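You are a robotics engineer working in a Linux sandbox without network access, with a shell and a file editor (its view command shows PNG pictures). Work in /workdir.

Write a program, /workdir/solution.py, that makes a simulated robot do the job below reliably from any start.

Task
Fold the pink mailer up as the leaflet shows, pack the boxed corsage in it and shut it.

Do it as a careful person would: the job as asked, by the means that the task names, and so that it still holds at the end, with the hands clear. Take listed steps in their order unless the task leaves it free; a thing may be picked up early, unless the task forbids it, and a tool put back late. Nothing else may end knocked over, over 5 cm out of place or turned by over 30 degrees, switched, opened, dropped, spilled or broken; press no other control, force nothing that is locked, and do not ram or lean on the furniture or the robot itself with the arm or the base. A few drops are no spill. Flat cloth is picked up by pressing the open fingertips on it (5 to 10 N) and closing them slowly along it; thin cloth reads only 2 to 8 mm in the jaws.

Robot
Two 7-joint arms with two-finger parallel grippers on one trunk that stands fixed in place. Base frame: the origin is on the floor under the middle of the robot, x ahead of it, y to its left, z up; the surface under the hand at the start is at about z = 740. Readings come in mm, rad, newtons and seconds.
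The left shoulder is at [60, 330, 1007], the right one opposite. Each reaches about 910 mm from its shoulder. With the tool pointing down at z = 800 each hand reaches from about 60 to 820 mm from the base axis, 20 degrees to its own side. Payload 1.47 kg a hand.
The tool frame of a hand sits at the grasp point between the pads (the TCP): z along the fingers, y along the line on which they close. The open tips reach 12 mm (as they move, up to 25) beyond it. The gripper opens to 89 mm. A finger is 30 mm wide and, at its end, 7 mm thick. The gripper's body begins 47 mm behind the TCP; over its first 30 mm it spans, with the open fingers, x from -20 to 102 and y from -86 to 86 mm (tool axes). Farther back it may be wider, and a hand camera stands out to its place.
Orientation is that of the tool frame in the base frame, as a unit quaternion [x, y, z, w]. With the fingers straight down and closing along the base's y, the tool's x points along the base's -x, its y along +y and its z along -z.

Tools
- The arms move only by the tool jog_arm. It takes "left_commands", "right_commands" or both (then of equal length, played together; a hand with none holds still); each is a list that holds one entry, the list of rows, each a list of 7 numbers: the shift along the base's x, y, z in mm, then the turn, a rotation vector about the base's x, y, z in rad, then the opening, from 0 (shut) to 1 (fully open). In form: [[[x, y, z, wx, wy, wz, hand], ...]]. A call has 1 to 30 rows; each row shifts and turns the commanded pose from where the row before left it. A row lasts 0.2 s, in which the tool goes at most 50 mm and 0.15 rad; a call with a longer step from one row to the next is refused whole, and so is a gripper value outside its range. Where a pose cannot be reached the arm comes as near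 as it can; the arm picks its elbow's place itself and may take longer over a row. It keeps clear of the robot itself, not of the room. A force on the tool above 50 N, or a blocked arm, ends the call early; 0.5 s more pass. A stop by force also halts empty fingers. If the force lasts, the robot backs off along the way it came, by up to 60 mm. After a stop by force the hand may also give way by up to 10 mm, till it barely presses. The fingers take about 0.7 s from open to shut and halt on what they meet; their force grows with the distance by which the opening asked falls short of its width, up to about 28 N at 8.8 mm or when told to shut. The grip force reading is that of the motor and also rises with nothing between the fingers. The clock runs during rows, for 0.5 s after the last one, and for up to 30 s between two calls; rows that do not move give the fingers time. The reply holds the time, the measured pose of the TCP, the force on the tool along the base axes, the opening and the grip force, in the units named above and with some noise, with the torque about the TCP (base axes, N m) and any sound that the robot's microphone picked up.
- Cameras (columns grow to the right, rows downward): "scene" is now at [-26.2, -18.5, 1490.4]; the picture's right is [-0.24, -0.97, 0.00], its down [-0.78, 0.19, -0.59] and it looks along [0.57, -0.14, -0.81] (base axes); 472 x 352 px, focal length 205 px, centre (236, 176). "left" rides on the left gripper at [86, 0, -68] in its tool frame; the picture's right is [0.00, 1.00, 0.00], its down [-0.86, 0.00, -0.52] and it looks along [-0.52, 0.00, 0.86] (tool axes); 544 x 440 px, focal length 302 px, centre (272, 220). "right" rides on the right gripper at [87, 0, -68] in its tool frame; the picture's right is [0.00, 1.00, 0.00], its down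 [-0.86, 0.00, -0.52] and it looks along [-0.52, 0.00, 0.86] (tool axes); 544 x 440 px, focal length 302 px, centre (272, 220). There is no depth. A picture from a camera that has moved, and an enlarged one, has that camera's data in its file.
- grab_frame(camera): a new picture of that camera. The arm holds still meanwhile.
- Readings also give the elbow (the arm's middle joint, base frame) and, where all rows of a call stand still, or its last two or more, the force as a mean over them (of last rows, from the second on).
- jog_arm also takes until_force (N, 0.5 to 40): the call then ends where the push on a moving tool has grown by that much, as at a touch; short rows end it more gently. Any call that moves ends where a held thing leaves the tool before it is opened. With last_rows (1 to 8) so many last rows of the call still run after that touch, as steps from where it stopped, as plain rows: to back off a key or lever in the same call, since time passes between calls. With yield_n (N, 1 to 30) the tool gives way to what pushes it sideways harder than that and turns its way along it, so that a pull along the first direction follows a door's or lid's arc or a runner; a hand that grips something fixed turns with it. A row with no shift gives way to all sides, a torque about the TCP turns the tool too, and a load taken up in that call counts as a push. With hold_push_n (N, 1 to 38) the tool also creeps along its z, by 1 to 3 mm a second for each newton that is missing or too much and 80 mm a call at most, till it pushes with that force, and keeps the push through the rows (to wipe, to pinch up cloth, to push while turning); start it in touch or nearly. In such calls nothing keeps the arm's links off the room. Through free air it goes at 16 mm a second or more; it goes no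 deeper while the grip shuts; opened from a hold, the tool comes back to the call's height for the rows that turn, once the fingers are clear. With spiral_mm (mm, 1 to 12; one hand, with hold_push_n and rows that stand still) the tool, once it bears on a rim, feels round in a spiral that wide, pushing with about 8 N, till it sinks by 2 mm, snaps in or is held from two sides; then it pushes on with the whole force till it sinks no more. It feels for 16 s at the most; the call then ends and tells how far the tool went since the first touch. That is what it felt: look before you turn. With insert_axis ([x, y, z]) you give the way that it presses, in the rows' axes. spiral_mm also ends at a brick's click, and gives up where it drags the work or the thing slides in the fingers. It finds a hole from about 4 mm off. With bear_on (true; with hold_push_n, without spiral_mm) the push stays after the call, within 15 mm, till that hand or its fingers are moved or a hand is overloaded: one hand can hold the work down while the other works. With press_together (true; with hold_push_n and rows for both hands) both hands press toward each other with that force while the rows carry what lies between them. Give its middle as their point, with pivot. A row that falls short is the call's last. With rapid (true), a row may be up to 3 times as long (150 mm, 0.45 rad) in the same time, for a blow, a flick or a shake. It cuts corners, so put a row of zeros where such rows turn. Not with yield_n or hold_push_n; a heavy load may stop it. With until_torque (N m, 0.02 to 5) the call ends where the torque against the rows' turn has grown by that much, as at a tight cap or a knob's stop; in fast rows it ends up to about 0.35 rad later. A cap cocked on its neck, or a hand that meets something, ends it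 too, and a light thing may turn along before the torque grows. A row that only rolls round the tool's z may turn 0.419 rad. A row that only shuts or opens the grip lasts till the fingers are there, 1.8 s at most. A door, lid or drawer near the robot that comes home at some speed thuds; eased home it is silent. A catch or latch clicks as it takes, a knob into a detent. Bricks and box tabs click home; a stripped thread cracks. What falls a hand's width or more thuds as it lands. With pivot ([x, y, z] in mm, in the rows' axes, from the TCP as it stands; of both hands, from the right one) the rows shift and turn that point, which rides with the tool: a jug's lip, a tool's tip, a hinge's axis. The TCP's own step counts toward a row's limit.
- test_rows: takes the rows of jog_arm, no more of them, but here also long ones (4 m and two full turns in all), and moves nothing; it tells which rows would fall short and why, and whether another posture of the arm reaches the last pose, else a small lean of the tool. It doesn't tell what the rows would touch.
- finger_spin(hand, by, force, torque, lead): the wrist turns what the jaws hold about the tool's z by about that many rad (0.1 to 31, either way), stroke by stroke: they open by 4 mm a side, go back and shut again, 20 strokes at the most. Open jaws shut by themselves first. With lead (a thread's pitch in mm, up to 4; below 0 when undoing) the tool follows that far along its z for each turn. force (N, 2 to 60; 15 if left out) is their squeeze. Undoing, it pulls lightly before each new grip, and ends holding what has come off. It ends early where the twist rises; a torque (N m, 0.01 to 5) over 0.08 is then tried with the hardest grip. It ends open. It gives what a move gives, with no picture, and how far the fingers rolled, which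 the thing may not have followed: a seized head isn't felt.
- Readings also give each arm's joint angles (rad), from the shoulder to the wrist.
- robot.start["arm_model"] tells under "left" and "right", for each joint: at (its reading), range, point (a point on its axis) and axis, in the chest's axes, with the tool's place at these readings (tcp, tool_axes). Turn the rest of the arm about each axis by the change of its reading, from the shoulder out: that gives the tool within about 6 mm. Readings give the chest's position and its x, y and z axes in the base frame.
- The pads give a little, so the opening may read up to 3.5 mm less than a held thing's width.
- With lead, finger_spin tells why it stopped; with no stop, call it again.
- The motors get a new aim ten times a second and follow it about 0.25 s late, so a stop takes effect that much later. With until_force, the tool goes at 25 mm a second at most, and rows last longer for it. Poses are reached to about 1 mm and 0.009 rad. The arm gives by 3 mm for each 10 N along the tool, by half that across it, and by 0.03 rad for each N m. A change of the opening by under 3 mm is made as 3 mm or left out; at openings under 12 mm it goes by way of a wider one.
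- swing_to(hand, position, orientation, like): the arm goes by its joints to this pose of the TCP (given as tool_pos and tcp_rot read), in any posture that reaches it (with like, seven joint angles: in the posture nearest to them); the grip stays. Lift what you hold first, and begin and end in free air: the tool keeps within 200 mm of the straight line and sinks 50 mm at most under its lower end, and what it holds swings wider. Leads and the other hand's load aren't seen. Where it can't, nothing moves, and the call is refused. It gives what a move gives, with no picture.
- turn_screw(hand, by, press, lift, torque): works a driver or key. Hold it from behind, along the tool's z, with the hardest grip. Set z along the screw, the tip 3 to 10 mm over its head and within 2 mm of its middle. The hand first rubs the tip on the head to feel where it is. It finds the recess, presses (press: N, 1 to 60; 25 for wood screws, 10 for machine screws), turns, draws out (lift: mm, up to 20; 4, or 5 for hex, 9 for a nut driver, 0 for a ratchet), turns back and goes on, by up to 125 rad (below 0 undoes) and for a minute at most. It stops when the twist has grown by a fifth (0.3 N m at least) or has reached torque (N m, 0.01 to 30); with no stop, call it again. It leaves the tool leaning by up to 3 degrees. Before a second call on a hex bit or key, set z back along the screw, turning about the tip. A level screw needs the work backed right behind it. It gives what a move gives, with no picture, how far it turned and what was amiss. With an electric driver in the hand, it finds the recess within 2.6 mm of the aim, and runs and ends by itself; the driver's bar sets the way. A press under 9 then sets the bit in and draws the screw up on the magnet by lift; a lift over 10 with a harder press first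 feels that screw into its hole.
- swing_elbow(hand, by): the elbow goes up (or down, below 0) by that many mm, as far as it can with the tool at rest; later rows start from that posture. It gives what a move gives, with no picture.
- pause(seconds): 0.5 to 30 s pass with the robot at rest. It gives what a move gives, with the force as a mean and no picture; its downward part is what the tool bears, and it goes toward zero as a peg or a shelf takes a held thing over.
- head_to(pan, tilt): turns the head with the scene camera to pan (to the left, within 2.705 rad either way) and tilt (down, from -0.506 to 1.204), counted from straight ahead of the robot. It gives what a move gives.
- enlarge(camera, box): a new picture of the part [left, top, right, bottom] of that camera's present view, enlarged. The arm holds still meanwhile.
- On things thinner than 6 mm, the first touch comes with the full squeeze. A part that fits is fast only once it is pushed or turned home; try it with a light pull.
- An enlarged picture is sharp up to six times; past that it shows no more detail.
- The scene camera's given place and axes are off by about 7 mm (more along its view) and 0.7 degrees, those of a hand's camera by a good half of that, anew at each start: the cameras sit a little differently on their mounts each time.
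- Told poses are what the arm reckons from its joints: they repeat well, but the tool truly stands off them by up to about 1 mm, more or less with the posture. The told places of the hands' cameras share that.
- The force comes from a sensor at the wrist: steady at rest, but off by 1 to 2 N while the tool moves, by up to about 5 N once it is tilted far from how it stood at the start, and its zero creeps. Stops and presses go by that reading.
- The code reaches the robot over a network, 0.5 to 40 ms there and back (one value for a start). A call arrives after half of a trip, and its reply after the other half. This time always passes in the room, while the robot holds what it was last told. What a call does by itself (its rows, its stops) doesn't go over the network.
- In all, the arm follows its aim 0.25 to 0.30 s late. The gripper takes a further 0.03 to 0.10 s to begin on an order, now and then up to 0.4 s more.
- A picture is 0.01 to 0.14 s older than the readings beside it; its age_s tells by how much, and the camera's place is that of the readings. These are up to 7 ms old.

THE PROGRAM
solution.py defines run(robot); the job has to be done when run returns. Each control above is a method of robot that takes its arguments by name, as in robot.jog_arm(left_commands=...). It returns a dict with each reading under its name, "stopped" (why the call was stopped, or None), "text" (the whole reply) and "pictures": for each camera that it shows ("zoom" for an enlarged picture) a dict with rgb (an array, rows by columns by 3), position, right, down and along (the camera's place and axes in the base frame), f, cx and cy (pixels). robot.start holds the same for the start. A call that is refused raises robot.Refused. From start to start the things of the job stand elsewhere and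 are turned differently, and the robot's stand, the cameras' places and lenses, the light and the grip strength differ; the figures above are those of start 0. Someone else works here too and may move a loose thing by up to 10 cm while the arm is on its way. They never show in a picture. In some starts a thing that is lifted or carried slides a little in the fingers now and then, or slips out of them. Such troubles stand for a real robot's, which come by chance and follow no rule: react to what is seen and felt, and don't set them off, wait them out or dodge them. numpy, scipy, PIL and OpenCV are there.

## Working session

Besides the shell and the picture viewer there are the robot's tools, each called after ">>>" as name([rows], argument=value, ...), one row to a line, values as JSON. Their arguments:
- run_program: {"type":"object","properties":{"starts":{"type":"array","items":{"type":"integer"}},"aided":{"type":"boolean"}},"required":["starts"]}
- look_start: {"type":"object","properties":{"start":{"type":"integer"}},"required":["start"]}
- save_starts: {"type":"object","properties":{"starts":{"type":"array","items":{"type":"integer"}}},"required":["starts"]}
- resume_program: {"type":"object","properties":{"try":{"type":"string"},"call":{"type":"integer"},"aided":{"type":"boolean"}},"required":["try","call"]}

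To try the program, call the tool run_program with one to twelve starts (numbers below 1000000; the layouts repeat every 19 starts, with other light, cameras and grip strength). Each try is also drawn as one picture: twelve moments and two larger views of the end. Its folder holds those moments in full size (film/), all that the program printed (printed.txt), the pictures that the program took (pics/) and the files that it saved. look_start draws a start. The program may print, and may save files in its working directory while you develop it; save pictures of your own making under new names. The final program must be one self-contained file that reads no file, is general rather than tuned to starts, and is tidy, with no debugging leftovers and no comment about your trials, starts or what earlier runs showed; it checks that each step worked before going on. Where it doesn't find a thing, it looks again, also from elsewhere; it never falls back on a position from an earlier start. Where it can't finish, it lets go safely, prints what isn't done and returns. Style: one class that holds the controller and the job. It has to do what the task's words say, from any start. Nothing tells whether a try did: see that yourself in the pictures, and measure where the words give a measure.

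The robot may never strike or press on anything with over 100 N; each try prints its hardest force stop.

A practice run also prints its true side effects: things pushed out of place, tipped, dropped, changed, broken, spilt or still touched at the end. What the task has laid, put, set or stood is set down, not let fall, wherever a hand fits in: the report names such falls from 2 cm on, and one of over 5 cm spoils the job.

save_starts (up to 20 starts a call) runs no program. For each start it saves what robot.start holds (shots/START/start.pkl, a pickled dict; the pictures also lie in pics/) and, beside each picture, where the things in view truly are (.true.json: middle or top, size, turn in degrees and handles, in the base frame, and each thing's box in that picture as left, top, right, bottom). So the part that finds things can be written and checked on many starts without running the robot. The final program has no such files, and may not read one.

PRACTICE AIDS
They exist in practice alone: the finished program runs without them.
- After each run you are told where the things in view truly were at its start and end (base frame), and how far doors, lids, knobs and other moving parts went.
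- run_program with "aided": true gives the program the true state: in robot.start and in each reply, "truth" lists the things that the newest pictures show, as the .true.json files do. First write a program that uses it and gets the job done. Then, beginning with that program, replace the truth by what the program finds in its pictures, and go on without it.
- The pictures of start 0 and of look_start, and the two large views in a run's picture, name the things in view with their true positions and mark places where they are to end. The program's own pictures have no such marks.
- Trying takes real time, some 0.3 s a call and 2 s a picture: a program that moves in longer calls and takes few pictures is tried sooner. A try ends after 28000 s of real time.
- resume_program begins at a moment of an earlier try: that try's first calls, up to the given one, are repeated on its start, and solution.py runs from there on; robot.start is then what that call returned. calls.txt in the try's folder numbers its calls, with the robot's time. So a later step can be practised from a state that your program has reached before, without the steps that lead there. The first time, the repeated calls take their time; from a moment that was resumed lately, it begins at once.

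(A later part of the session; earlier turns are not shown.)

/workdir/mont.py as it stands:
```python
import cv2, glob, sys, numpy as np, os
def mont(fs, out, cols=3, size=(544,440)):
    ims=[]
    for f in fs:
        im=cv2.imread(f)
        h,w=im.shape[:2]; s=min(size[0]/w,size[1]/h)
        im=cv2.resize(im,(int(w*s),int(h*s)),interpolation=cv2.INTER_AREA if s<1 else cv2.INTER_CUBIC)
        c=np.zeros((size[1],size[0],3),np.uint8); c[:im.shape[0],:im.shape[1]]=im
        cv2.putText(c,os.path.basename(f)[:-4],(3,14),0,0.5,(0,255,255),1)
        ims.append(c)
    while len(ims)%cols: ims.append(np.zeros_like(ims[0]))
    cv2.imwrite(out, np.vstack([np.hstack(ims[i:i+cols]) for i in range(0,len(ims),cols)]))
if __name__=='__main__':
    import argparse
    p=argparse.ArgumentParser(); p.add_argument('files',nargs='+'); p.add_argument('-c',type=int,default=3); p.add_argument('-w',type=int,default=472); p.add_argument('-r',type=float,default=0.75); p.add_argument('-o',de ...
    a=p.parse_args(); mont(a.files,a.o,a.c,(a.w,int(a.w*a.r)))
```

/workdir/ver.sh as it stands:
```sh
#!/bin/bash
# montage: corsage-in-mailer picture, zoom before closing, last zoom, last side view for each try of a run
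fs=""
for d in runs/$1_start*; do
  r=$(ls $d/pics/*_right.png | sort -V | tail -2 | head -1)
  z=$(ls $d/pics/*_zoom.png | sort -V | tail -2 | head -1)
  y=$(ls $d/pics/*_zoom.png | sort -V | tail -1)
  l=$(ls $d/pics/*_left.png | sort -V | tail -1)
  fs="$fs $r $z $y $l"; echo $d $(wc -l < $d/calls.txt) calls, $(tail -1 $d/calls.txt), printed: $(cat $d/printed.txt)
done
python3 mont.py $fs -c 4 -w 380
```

>>> run_program(starts=[761,762,763,764,766,769], aided=false)

```text
start 761: the program ran to its end; ended at 533 s after 321 calls; force stops 0; side effects: none; picture: runs/099_start761/film.png
truly, at the start (base frame, mm): pink mailer middle [421.0, 32.0, 741.0], turned -53.0 degrees; boxed corsage middle [538.0, -266.0, 757.0], turned 90.0 degrees; pink mailer inside top [425.0, 34.0, 743.0], turned -53.0 degrees; pink mailer left outer wall middle [348.0, 130.0, 741.0], turned to -0.0 degrees (shut 90.0, open 0.0); pink mailer left wall top middle [328.0, 157.0, 741.0], turned to 0.0 degrees (shut 90.0, open 0.0); pink mailer left back ear middle [421.0, 174.0, 741.0], turned to 0.0 degrees (shut 90.0, open 0.0); pink mailer left front ear middle [285.0, 73.0, 741.0], turned to -0.0 degrees (shut 90.0, open 0.0); pink mailer left inner wall middle [309.0, 183.0, 741.0], turned to 0.0 degrees (shut 90.0, open 0.0); pink mailer back wall middle [491.0, 83.0, 741.0], turned to -0.0 degrees (shut 90.0, open 0.0); pink mailer front wall middle [353.0, -19.0, 741.0], turned to 0.0 degrees (shut 90.0, open 0.0); pink mailer right front ear middle [422.0, -111.0, 741.0], turned to -0.0 degrees (shut 90.0, open 0.0); pink mailer left lid wing middle [497.0, 217.0, 741.0], turned to 0.0 degrees (shut 90.0, open 0.0); pink mailer lid middle [558.0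, 133.0, 741.0], turned to -0.0 degrees (shut 90.0, open 0.0); pink mailer right inner wall middle [534.0, -119.0, 741.0], turned to 0.0 degrees (shut 90.0, open 0.0); pink mailer right wall top middle [514.0, -93.0, 741.0], turned to 0.0 degrees (shut 90.0, open 0.0); pink mailer right outer wall middle [495.0, -67.0, 741.0], turned to -0.0 degrees (shut 90.0, open 0.0)
truly, at the end (base frame, mm): pink mailer middle [421.0, 137.0, 741.0], turned -90.0 degrees; pink mailer left wall top middle [421.0, 227.0, 801.0], turned to 88.7 degrees (shut 90.0, open 0.0); pink mailer left outer wall middle [421.0, 230.0, 771.0], turned to 89.5 degrees (shut 90.0, open 0.0); pink mailer left inner wall middle [421.0, 223.0, 772.0], turned to 90.6 degrees (shut 90.0, open 0.0); pink mailer left lid wing middle [421.0, 217.0, 777.0], turned to 93.7 degrees (shut 90.0, open 0.0); pink mailer lid middle [421.0, 137.0, 798.0], turned to 91.2 degrees (shut 90.0, open 0.0); pink mailer back wall middle [476.0, 136.0, 771.0], turned to 91.2 degrees (shut 90.0, open 0.0); pink mailer tuck flap middle [367.0, 137.0, 770.0], turned to 88.4 degrees (shut 90.0, open 0.0); pink mailer front wall middle [364.0, 137.0, 771.0], turned to 89.2 degrees (shut 90.0, open 0.0); pink mailer right wall top middle [420.0, 46.0, 801.0], turned to 85.8 degrees (shut 90.0, open 0.0); pink mailer right outer wall middle [420.0, 43.0, 771.0], turned to 89.5 degrees (shut 90.0, open 0.0); pink mailer right lid wing middle [421.0, 55.0, 777.0], turned to 89.9 degrees (shut 90.0, open 0.0); pink mailer right inner wall middle [420.0, 50.0, 772.0], turned to 93.5 degrees (shut 90.0, open 0.0); pink mailer right front ear middle [388.0, 47.0, 770.0], turned to 89.5 degrees (shut 90.0, open 0.0)
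truly, parts that move: pink mailer left outer wall turns from 90 (shut) to 0 (open) degrees: -0 at the start, -1 to 90.5 on the way, 89.5 at the end; pink mailer left wall top turns from 90 (shut) to 0 (open) degrees: 0 at the start, 0 to 94.9 on the way, 88.7 at the end; pink mailer left back ear turns from 90 (shut) to 0 (open) degrees: 0 at the start, -3.4 to 159.2 on the way, 89.5 at the end; pink mailer left front ear turns from 90 (shut) to 0 (open) degrees: -0 at the start, -11.5 to 158 on the way, 89.5 at the end; pink mailer left inner wall turns from 90 (shut) to 0 (open) degrees: 0 at the start, 0 to 133.1 on the way, 90.6 at the end; pink mailer back wall turns from 90 (shut) to 0 (open) degrees: -0 at the start, -0 to 136.9 on the way, 91.2 at the end; pink mailer front wall turns from 90 (shut) to 0 (open) degrees: 0 at the start, 0 to 140.4 on the way, 89.2 at the end; pink mailer right front ear turns from 90 (shut) to 0 (open) degrees: -0 at the start, -11.5 to 157.2 on the way, 89.5 at the end

start 762: the program ran to its end; ended at 543 s after 328 calls; force stops 0; side effects: none; picture: runs/099_start762/film.png
truly, at the start (base frame, mm): pink mailer middle [451.0, 28.0, 741.0], turned -59.0 degrees; boxed corsage middle [577.0, -295.0, 757.0], turned 108.0 degrees; pink mailer inside top [455.0, 30.0, 743.0], turned -59.0 degrees; pink mailer left back ear middle [464.0, 170.0, 741.0], turned to 0.0 degrees (shut 90.0, open 0.0); pink mailer left outer wall middle [387.0, 133.0, 741.0], turned to -0.0 degrees (shut 90.0, open 0.0); pink mailer left wall top middle [370.0, 161.0, 741.0], turned to 0.0 degrees (shut 90.0, open 0.0); pink mailer right inner wall middle [549.0, -132.0, 741.0], turned to 0.0 degrees (shut 90.0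, open 0.0); pink mailer left inner wall middle [353.0, 189.0, 741.0], turned to 0.0 degrees (shut 90.0, open 0.0); pink mailer back wall middle [525.0, 73.0, 741.0], turned to -0.0 degrees (shut 90.0, open 0.0); pink mailer left lid wing middle [544.0, 206.0, 741.0], turned to 0.0 degrees (shut 90.0, open 0.0); pink mailer left front ear middle [319.0, 82.0, 741.0], turned to -0.0 degrees (shut 90.0, open 0.0); pink mailer right wall top middle [532.0, -105.0, 741.0], turned to 0.0 degrees (shut 90.0, open 0.0); pink mailer lid middle [597.0, 117.0, 741.0], turned to -0.0 degrees (shut 90.0, open 0.0); pink mailer right front ear middle [438.0, -114.0, 741.0], turned to -0.0 degrees (shut 90.0, open 0.0); pink mailer front wall middle [378.0, -16.0, 741.0], turned to 0.0 degrees (shut 90.0, open 0.0); pink mailer right outer wall middle [515.0, -77.0, 741.0], turned to -0.0 degrees (shut 90.0, open 0.0)
truly, at the end (base frame, mm): pink mailer middle [420.0, 141.0, 741.0], turned -90.0 degrees; pink mailer left wall top middle [419.0, 231.0, 801.0], turned to 89.5 degrees (shut 90.0, open 0.0); pink mailer left outer wall middle [419.0, 234.0, 771.0], turned to 89.5 degrees (shut 90.0, open 0.0); pink mailer left inner wall middle [419.0, 227.0, 772.0], turned to 89.8 degrees (shut 90.0, open 0.0); pink mailer left lid wing middle [420.0, 222.0, 777.0], turned to 92.1 degrees (shut 90.0, open 0.0); pink mailer lid middle [420.0, 141.0, 798.0], turned to 91.2 degrees (shut 90.0, open 0.0); pink mailer back wall middle [476.0, 141.0, 771.0], turned to 91.1 degrees (shut 90.0, open 0.0); pink mailer tuck flap middle [366.0, 140.0, 770.0], turned to 88.3 degrees (shut 90.0, open 0.0); pink mailer front wall middle [363.0, 140.0, 771.0], turned to 89.3 degrees (shut 90.0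, open 0.0); pink mailer right wall top middle [420.0, 51.0, 801.0], turned to 85.9 degrees (shut 90.0, open 0.0); pink mailer right outer wall middle [420.0, 47.0, 771.0], turned to 89.5 degrees (shut 90.0, open 0.0); pink mailer right inner wall middle [420.0, 54.0, 772.0], turned to 93.4 degrees (shut 90.0, open 0.0); pink mailer right lid wing middle [421.0, 60.0, 777.0], turned to 92.1 degrees (shut 90.0, open 0.0); pink mailer right front ear middle [388.0, 50.0, 770.0], turned to 89.5 degrees (shut 90.0, open 0.0)
truly, parts that move: pink mailer left back ear turns from 90 (shut) to 0 (open) degrees: 0 at the start, -3.6 to 159.9 on the way, 89.7 at the end; pink mailer left outer wall turns from 90 (shut) to 0 (open) degrees: -0 at the start, -0.6 to 90.5 on the way, 89.5 at the end; pink mailer left wall top turns from 90 (shut) to 0 (open) degrees: 0 at the start, -0.4 to 94.8 on the way, 89.5 at the end; pink mailer right inner wall turns from 90 (shut) to 0 (open) degrees: 0 at the start, 0 to 133.8 on the way, 93.4 at the end; pink mailer left inner wall turns from 90 (shut) to 0 (open) degrees: 0 at the start, 0 to 134.2 on the way, 89.8 at the end; pink mailer back wall turns from 90 (shut) to 0 (open) degrees: -0 at the start, -0 to 137.1 on the way, 91.1 at the end; pink mailer left lid wing turns from 90 (shut) to 0 (open) degrees: 0 at the start, -0.7 to 156.5 on the way, 92.1 at the end; pink mailer left front ear turns from 90 (shut) to 0 (open) degrees: -0 at the start, -10.4 to 156.9 on the way, 89.6 at the end

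start 763: the program ran to its end; ended at 531 s after 323 calls; force stops 0; side effects: none; picture: runs/099_start763/film.png
truly, at the start (base frame, mm): pink mailer middle [344.0, 89.0, 741.0], turned -97.0 degrees; boxed corsage middle [502.0, -123.0, 757.0], turned 157.0 degrees; pink mailer inside top [348.0, 88.0, 743.0], turned -97.0 degrees; pink mailer left back ear middle [442.0, 192.0, 741.0], turned to 0.0 degrees (shut 90.0, open 0.0); pink mailer left outer wall middle [359.0, 211.0, 741.0], turned to -0.0 degrees (shut 90.0, open 0.0); pink mailer left wall top middle [363.0, 244.0, 741.0], turned to 0.0 degrees (shut 90.0, open 0.0); pink mailer left lid wing middle [527.0, 170.0, 741.0], turned to 0.0 degrees (shut 90.0, open 0.0); pink mailer back wall middle [429.0, 78.0, 741.0], turned to -0.0 degrees (shut 90.0, open 0.0); pink mailer left inner wall middle [367.0, 276.0, 741.0], turned to 0.0 degrees (shut 90.0, open 0.0); pink mailer lid middle [513.0, 68.0, 741.0], turned to -0.0 degrees (shut 90.0, open 0.0); pink mailer left front ear middle [274.0, 213.0, 741.0], turned to -0.0 degrees (shut 90.0, open 0.0); pink mailer right inner wall middle [320.0, -98.0, 741.0], turned to 0.0 degrees (shut 90.0, open 0.0); pink mailer right wall top middle [324.0, -66.0, 741.0], turned to 0.0 degrees (shut 90.0, open 0.0); pink mailer right back ear middle [413.0, -36.0, 741.0], turned to 0.0 degrees (shut 90.0, open 0.0); pink mailer right outer wall middle [328.0, -33.0, 741.0], turned to -0.0 degrees (shut 90.0, open 0.0); pink mailer front wall middle [259.0, 100.0, 741.0], turned to 0.0 degrees (shut 90.0, open 0.0)
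truly, at the end (base frame, mm): pink mailer left wall top middle [419.0, 229.0, 801.0], turned to 89.0 degrees (shut 90.0, open 0.0); pink mailer left outer wall middle [419.0, 232.0, 771.0], turned to 89.5 degrees (shut 90.0, open 0.0); pink mailer left inner wall middle [419.0, 225.0, 772.0], turned to 90.3 degrees (shut 90.0, open 0.0); pink mailer left lid wing middle [419.0, 219.0, 777.0], turned to 92.9 degrees (shut 90.0, open 0.0); pink mailer lid middle [419.0, 138.0, 798.0], turned to 91.2 degrees (shut 90.0, open 0.0); pink mailer back wall middle [475.0, 138.0, 771.0], turned to 91.1 degrees (shut 90.0, open 0.0); pink mailer tuck flap middle [365.0, 138.0, 770.0], turned to 88.3 degrees (shut 90.0, open 0.0); pink mailer front wall middle [362.0, 138.0, 771.0], turned to 89.2 degrees (shut 90.0, open 0.0); pink mailer right wall top middle [419.0, 48.0, 801.0], turned to 87.3 degrees (shut 90.0, open 0.0); pink mailer right outer wall middle [419.0, 45.0, 771.0], turned to 89.5 degrees (shut 90.0, open 0.0); pink mailer right lid wing middle [420.0, 57.0, 777.0], turned to 90.7 degrees (shut 90.0, open 0.0); pink mailer right inner wall middle [419.0, 52.0, 772.0], turned to 92.0 degrees (shut 90.0, open 0.0); pink mailer right front ear middle [387.0, 48.0, 770.0], turned to 89.5 degrees (shut 90.0, open 0.0)
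truly, parts that move: pink mailer left back ear turns from 90 (shut) to 0 (open) degrees: 0 at the start, -3.4 to 159.2 on the way, 89.5 at the end; pink mailer left outer wall turns from 90 (shut) to 0 (open) degrees: -0 at the start, -1.2 to 90.5 on the way, 89.5 at the end; pink mailer left wall top turns from 90 (shut) to 0 (open) degrees: 0 at the start, 0 to 94.8 on the way, 89 at the end; pink mailer left lid wing turns from 90 (shut) to 0 (open) degrees: 0 at the start, -0.3 to 157.8 on the way, 92.9 at the end; pink mailer back wall turns from 90 (shut) to 0 (open) degrees: -0 at the start, -0 to 136.9 on the way, 91.1 at the end; pink mailer left inner wall turns from 90 (shut) to 0 (open) degrees: 0 at the start, 0 to 133.3 on the way, 90.3 at the end; pink mailer lid turns from 90 (shut) to 0 (open) degrees: -0 at the start, -54.2 to 91.2 on the way, 91.2 at the end; pink mailer left front ear turns from 90 (shut) to 0 (open) degrees: -0 at the start, -11.1 to 156.6 on the way, 89.5 at the end

start 764: the program ran to its end; ended at 538 s after 327 calls; force stops 1, the hardest at 50 N; side effects: none; picture: runs/099_start764/film.png
truly, at the start (base frame, mm): pink mailer middle [467.0, 86.0, 741.0], turned -88.0 degrees; boxed corsage middle [622.0, -156.0, 757.0], turned -15.0 degrees; pink mailer inside top [471.0, 87.0, 743.0], turned -88.0 degrees; pink mailer right inner wall middle [475.0, -102.0, 741.0], turned to 0.0 degrees (shut 90.0, open 0.0); pink mailer right wall top middle [473.0, -69.0, 741.0], turned to 0.0 degrees (shut 90.0, open 0.0); pink mailer right outer wall middle [472.0, -37.0, 741.0], turned to -0.0 degrees (shut 90.0, open 0.0); pink mailer right back ear middle [556.0, -25.0, 741.0], turned to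 0.0 degrees (shut 90.0, open 0.0); pink mailer right front ear middle [387.0, -32.0, 741.0], turned to -0.0 degrees (shut 90.0, open 0.0); pink mailer right lid wing middle [642.0, -10.0, 741.0], turned to 0.0 degrees (shut 90.0, open 0.0); pink mailer front wall middle [381.0, 83.0, 741.0], turned to 0.0 degrees (shut 90.0, open 0.0); pink mailer left front ear middle [377.0, 197.0, 741.0], turned to -0.0 degrees (shut 90.0, open 0.0); pink mailer back wall middle [553.0, 90.0, 741.0], turned to -0.0 degrees (shut 90.0, open 0.0); pink mailer left outer wall middle [461.0, 209.0, 741.0], turned to -0.0 degrees (shut 90.0, open 0.0); pink mailer left wall top middle [460.0, 242.0, 741.0], turned to 0.0 degrees (shut 90.0, open 0.0); pink mailer left inner wall middle [459.0, 274.0, 741.0], turned to 0.0 degrees (shut 90.0, open 0.0); pink mailer lid middle [637.0, 94.0, 741.0], turned to -0.0 degrees (shut 90.0, open 0.0)
truly, at the end (base frame, mm): pink mailer left wall top middle [422.0, 230.0, 800.0], turned to 90.6 degrees (shut 90.0, open 0.0); pink mailer left outer wall middle [422.0, 233.0, 771.0], turned to 89.5 degrees (shut 90.0, open 0.0); pink mailer left inner wall middle [422.0, 226.0, 771.0], turned to 88.7 degrees (shut 90.0, open 0.0); pink mailer left lid wing middle [423.0, 221.0, 777.0], turned to 92.1 degrees (shut 90.0, open 0.0); pink mailer lid middle [422.0, 139.0, 798.0], turned to 91.4 degrees (shut 90.0, open 0.0); pink mailer back wall middle [478.0, 139.0, 771.0], turned to 91.0 degrees (shut 90.0, open 0.0); pink mailer tuck flap middle [368.0, 140.0, 770.0], turned to 88.2 degrees (shut 90.0, open 0.0); pink mailer front wall middle [365.0, 140.0, 771.0], turned to 89.4 degrees (shut 90.0, open 0.0); pink mailer right wall top middle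 [421.0, 49.0, 801.0], turned to 86.6 degrees (shut 90.0, open 0.0); pink mailer right outer wall middle [421.0, 46.0, 771.0], turned to 89.5 degrees (shut 90.0, open 0.0); pink mailer right inner wall middle [421.0, 53.0, 772.0], turned to 92.7 degrees (shut 90.0, open 0.0); pink mailer right lid wing middle [422.0, 58.0, 777.0], turned to 90.6 degrees (shut 90.0, open 0.0); pink mailer right front ear middle [389.0, 49.0, 770.0], turned to 89.5 degrees (shut 90.0, open 0.0)
truly, parts that move: pink mailer right inner wall turns from 90 (shut) to 0 (open) degrees: 0 at the start, 0 to 135 on the way, 92.7 at the end; pink mailer right wall top turns from 90 (shut) to 0 (open) degrees: 0 at the start, 0 to 94.9 on the way, 86.6 at the end; pink mailer right outer wall turns from 90 (shut) to 0 (open) degrees: -0 at the start, -0.1 to 90.5 on the way, 89.5 at the end; pink mailer right back ear turns from 90 (shut) to 0 (open) degrees: 0 at the start, -1.2 to 155.7 on the way, 89.5 at the end; pink mailer right front ear turns from 90 (shut) to 0 (open) degrees: -0 at the start, -9.6 to 157.1 on the way, 89.5 at the end; pink mailer right lid wing turns from 90 (shut) to 0 (open) degrees: 0 at the start, 0 to 155.3 on the way, 90.6 at the end; pink mailer front wall turns from 90 (shut) to 0 (open) degrees: 0 at the start, 0 to 139.5 on the way, 89.4 at the end; pink mailer left front ear turns from 90 (shut) to 0 (open) degrees: -0 at the start, -9.6 to 158 on the way, 89.6 at the end

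start 766: the program ran to its end; ended at 545 s after 328 calls; force stops 0; side effects: none; picture: runs/099_start766/film.png
truly, at the start (base frame, mm): pink mailer middle [358.0, -1.0, 741.0], turned -65.0 degrees; boxed corsage middle [480.0, -274.0, 757.0], turned 47.0 degrees; pink mailer inside top [362.0, 1.0, 743.0], turned -65.0 degrees; pink mailer back wall middle [436.0, 35.0, 741.0], turned to -0.0 degrees (shut 90.0, open 0.0); pink mailer right inner wall middle [436.0, -172.0, 741.0], turned to 0.0 degrees (shut 90.0, open 0.0); pink mailer lid middle [513.0, 70.0, 741.0], turned to -0.0 degrees (shut 90.0, open 0.0); pink mailer left lid wing middle [470.0, 165.0, 741.0], turned to 0.0 degrees (shut 90.0, open 0.0); pink mailer left back ear middle [387.0, 139.0, 741.0], turned to 0.0 degrees (shut 90.0, open 0.0); pink mailer right wall top middle [423.0, -142.0, 741.0], turned to 0.0 degrees (shut 90.0, open 0.0); pink mailer tuck flap middle [586.0, 104.0, 741.0], turned to -0.0 degrees (shut 90.0, open 0.0); pink mailer right lid wing middle [557.0, -23.0, 741.0], turned to 0.0 degrees (shut 90.0, open 0.0); pink mailer right back ear middle [483.0, -70.0, 741.0], turned to 0.0 degrees (shut 90.0, open 0.0); pink mailer left outer wall middle [307.0, 111.0, 741.0], turned to -0.0 degrees (shut 90.0, open 0.0); pink mailer right outer wall middle [409.0, -112.0, 741.0], turned to -0.0 degrees (shut 90.0, open 0.0); pink mailer left wall top middle [293.0, 141.0, 741.0], turned to 0.0 degrees (shut 90.0, open 0.0); pink mailer right front ear middle [329.0, -140.0, 741.0], turned to -0.0 degrees (shut 90.0, open 0.0)
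truly, at the end (base frame, mm): pink mailer middle [419.0, 136.0, 741.0], turned -90.0 degrees; pink mailer left wall top middle [418.0, 226.0, 801.0], turned to 89.7 degrees (shut 90.0, open 0.0); pink mailer left outer wall middle [418.0, 229.0, 771.0], turned to 89.5 degrees (shut 90.0, open 0.0); pink mailer left inner wall middle [418.0, 222.0, 772.0], turned to 89.6 degrees (shut 90.0, open 0.0); pink mailer left lid wing middle [419.0, 217.0, 777.0], turned to 92.0 degrees (shut 90.0, open 0.0); pink mailer lid middle [419.0, 136.0, 798.0], turned to 91.3 degrees (shut 90.0, open 0.0); pink mailer back wall middle [475.0, 136.0, 771.0], turned to 91.1 degrees (shut 90.0, open 0.0); pink mailer tuck flap middle [365.0, 135.0, 770.0], turned to 88.3 degrees (shut 90.0, open 0.0); pink mailer front wall middle [362.0, 135.0, 771.0], turned to 89.3 degrees (shut 90.0, open 0.0); pink mailer right wall top middle [419.0, 46.0, 801.0], turned to 86.9 degrees (shut 90.0, open 0.0); pink mailer right outer wall middle [420.0, 42.0, 771.0], turned to 89.5 degrees (shut 90.0, open 0.0); pink mailer right inner wall middle [419.0, 49.0, 772.0], turned to 92.4 degrees (shut 90.0, open 0.0); pink mailer right lid wing middle [420.0, 54.0, 777.0], turned to 91.8 degrees (shut 90.0, open 0.0); pink mailer right front ear middle [388.0, 45.0, 770.0], turned to 89.5 degrees (shut 90.0, open 0.0); mailer leaflet middle [828.0, -67.0, 873.0], turned -109.0 degrees
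truly, parts that move: pink mailer back wall turns from 90 (shut) to 0 (open) degrees: -0 at the start, -0 to 136.9 on the way, 91.1 at the end; pink mailer right inner wall turns from 90 (shut) to 0 (open) degrees: 0 at the start, 0 to 131.9 on the way, 92.4 at the end; pink mailer lid turns from 90 (shut) to 0 (open) degrees: -0 at the start, -52.3 to 91.3 on the way, 91.3 at the end; pink mailer left lid wing turns from 90 (shut) to 0 (open) degrees: 0 at the start, -0.5 to 157.9 on the way, 92 at the end; pink mailer left back ear turns from 90 (shut) to 0 (open) degrees: 0 at the start, -3.3 to 159.7 on the way, 89.9 at the end; pink mailer right wall top turns from 90 (shut) to 0 (open) degrees: 0 at the start, 0 to 94.9 on the way, 86.9 at the end; pink mailer tuck flap turns from 90 (shut) to 0 (open) degrees: -0 at the start, -0 to 109.4 on the way, 88.3 at the end; pink mailer right lid wing turns from 90 (shut) to 0 (open) degrees: 0 at the start, 0 to 156.8 on the way, 91.8 at the end

start 769: the program ran to its end; ended at 550 s after 330 calls; force stops 0; side effects: none; picture: runs/099_start769/film.png
truly, at the start (base frame, mm): pink mailer middle [390.0, 40.0, 741.0], turned -119.0 degrees; boxed corsage middle [541.0, -298.0, 757.0], turned -149.0 degrees; pink mailer inside top [393.0, 38.0, 743.0], turned -119.0 degrees; pink mailer left outer wall middle [450.0, 147.0, 741.0], turned to -0.0 degrees (shut 90.0, open 0.0); pink mailer left wall top middle [466.0, 175.0, 741.0], turned to 0.0 degrees (shut 90.0, open 0.0); pink mailer left back ear middle [520.0, 98.0, 741.0], turned to 0.0 degrees (shut 90.0, open 0.0); pink mailer left inner wall middle [482.0, 204.0, 741.0], turned to 0.0 degrees (shut 90.0, open 0.0);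 pink mailer left front ear middle [372.0, 181.0, 741.0], turned to -0.0 degrees (shut 90.0, open 0.0); pink mailer back wall middle [465.0, -3.0, 741.0], turned to -0.0 degrees (shut 90.0, open 0.0); pink mailer front wall middle [315.0, 81.0, 741.0], turned to 0.0 degrees (shut 90.0, open 0.0); pink mailer left lid wing middle [590.0, 46.0, 741.0], turned to 0.0 degrees (shut 90.0, open 0.0); pink mailer lid middle [538.0, -44.0, 741.0], turned to -0.0 degrees (shut 90.0, open 0.0); pink mailer right outer wall middle [330.0, -68.0, 741.0], turned to -0.0 degrees (shut 90.0, open 0.0); pink mailer right back ear middle [407.0, -102.0, 741.0], turned to 0.0 degrees (shut 90.0, open 0.0); pink mailer right front ear middle [260.0, -19.0, 741.0], turned to -0.0 degrees (shut 90.0, open 0.0); pink mailer right wall top middle [314.0, -96.0, 741.0], turned to 0.0 degrees (shut 90.0, open 0.0)
truly, at the end (base frame, mm): pink mailer left wall top middle [420.0, 225.0, 801.0], turned to 89.5 degrees (shut 90.0, open 0.0); pink mailer left outer wall middle [420.0, 228.0, 771.0], turned to 89.5 degrees (shut 90.0, open 0.0); pink mailer left inner wall middle [420.0, 221.0, 772.0], turned to 89.8 degrees (shut 90.0, open 0.0); pink mailer left lid wing middle [421.0, 216.0, 777.0], turned to 90.9 degrees (shut 90.0, open 0.0); pink mailer lid middle [420.0, 134.0, 798.0], turned to 91.3 degrees (shut 90.0, open 0.0); pink mailer back wall middle [475.0, 134.0, 771.0], turned to 91.0 degrees (shut 90.0, open 0.0); pink mailer tuck flap middle [365.0, 135.0, 770.0], turned to 88.2 degrees (shut 90.0, open 0.0); pink mailer front wall middle [362.0, 135.0, 771.0], turned to 89.3 degrees (shut 90.0, open 0.0); pink mailer right wall top middle [418.0, 44.0, 801.0], turned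 to 88.2 degrees (shut 90.0, open 0.0); pink mailer right outer wall middle [418.0, 41.0, 771.0], turned to 89.5 degrees (shut 90.0, open 0.0); pink mailer right lid wing middle [419.0, 52.0, 777.0], turned to 89.0 degrees (shut 90.0, open 0.0); pink mailer right inner wall middle [418.0, 48.0, 772.0], turned to 91.1 degrees (shut 90.0, open 0.0); pink mailer right front ear middle [386.0, 45.0, 770.0], turned to 89.5 degrees (shut 90.0, open 0.0); mailer leaflet middle [813.0, -31.0, 873.0], turned -81.0 degrees
truly, parts that move: pink mailer left outer wall turns from 90 (shut) to 0 (open) degrees: -0 at the start, -0.7 to 90.5 on the way, 89.5 at the end; pink mailer left wall top turns from 90 (shut) to 0 (open) degrees: 0 at the start, 0 to 95 on the way, 89.5 at the end; pink mailer left back ear turns from 90 (shut) to 0 (open) degrees: 0 at the start, -3.3 to 159.3 on the way, 89.8 at the end; pink mailer left inner wall turns from 90 (shut) to 0 (open) degrees: 0 at the start, 0 to 133.7 on the way, 89.8 at the end; pink mailer left front ear turns from 90 (shut) to 0 (open) degrees: -0 at the start, -9.3 to 156.3 on the way, 89.7 at the end; pink mailer back wall turns from 90 (shut) to 0 (open) degrees: -0 at the start, -0 to 136.9 on the way, 91 at the end; pink mailer front wall turns from 90 (shut) to 0 (open) degrees: 0 at the start, 0 to 139.3 on the way, 89.3 at the end; pink mailer left lid wing turns from 90 (shut) to 0 (open) degrees: 0 at the start, -0.4 to 155.6 on the way, 90.9 at the end
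```

```bash
cd /workdir && ./ver.sh 099
```

```text
runs/099_start761 321 calls, 321 533.1 s grab_frame, printed:
runs/099_start762 328 calls, 328 543.2 s grab_frame, printed:
runs/099_start763 323 calls, 323 531.0 s grab_frame, printed:
runs/099_start764 327 calls, 327 537.7 s grab_frame, printed:
runs/099_start766 328 calls, 328 545.4 s grab_frame, printed:
runs/099_start769 330 calls, 330 549.6 s grab_frame, printed:
```

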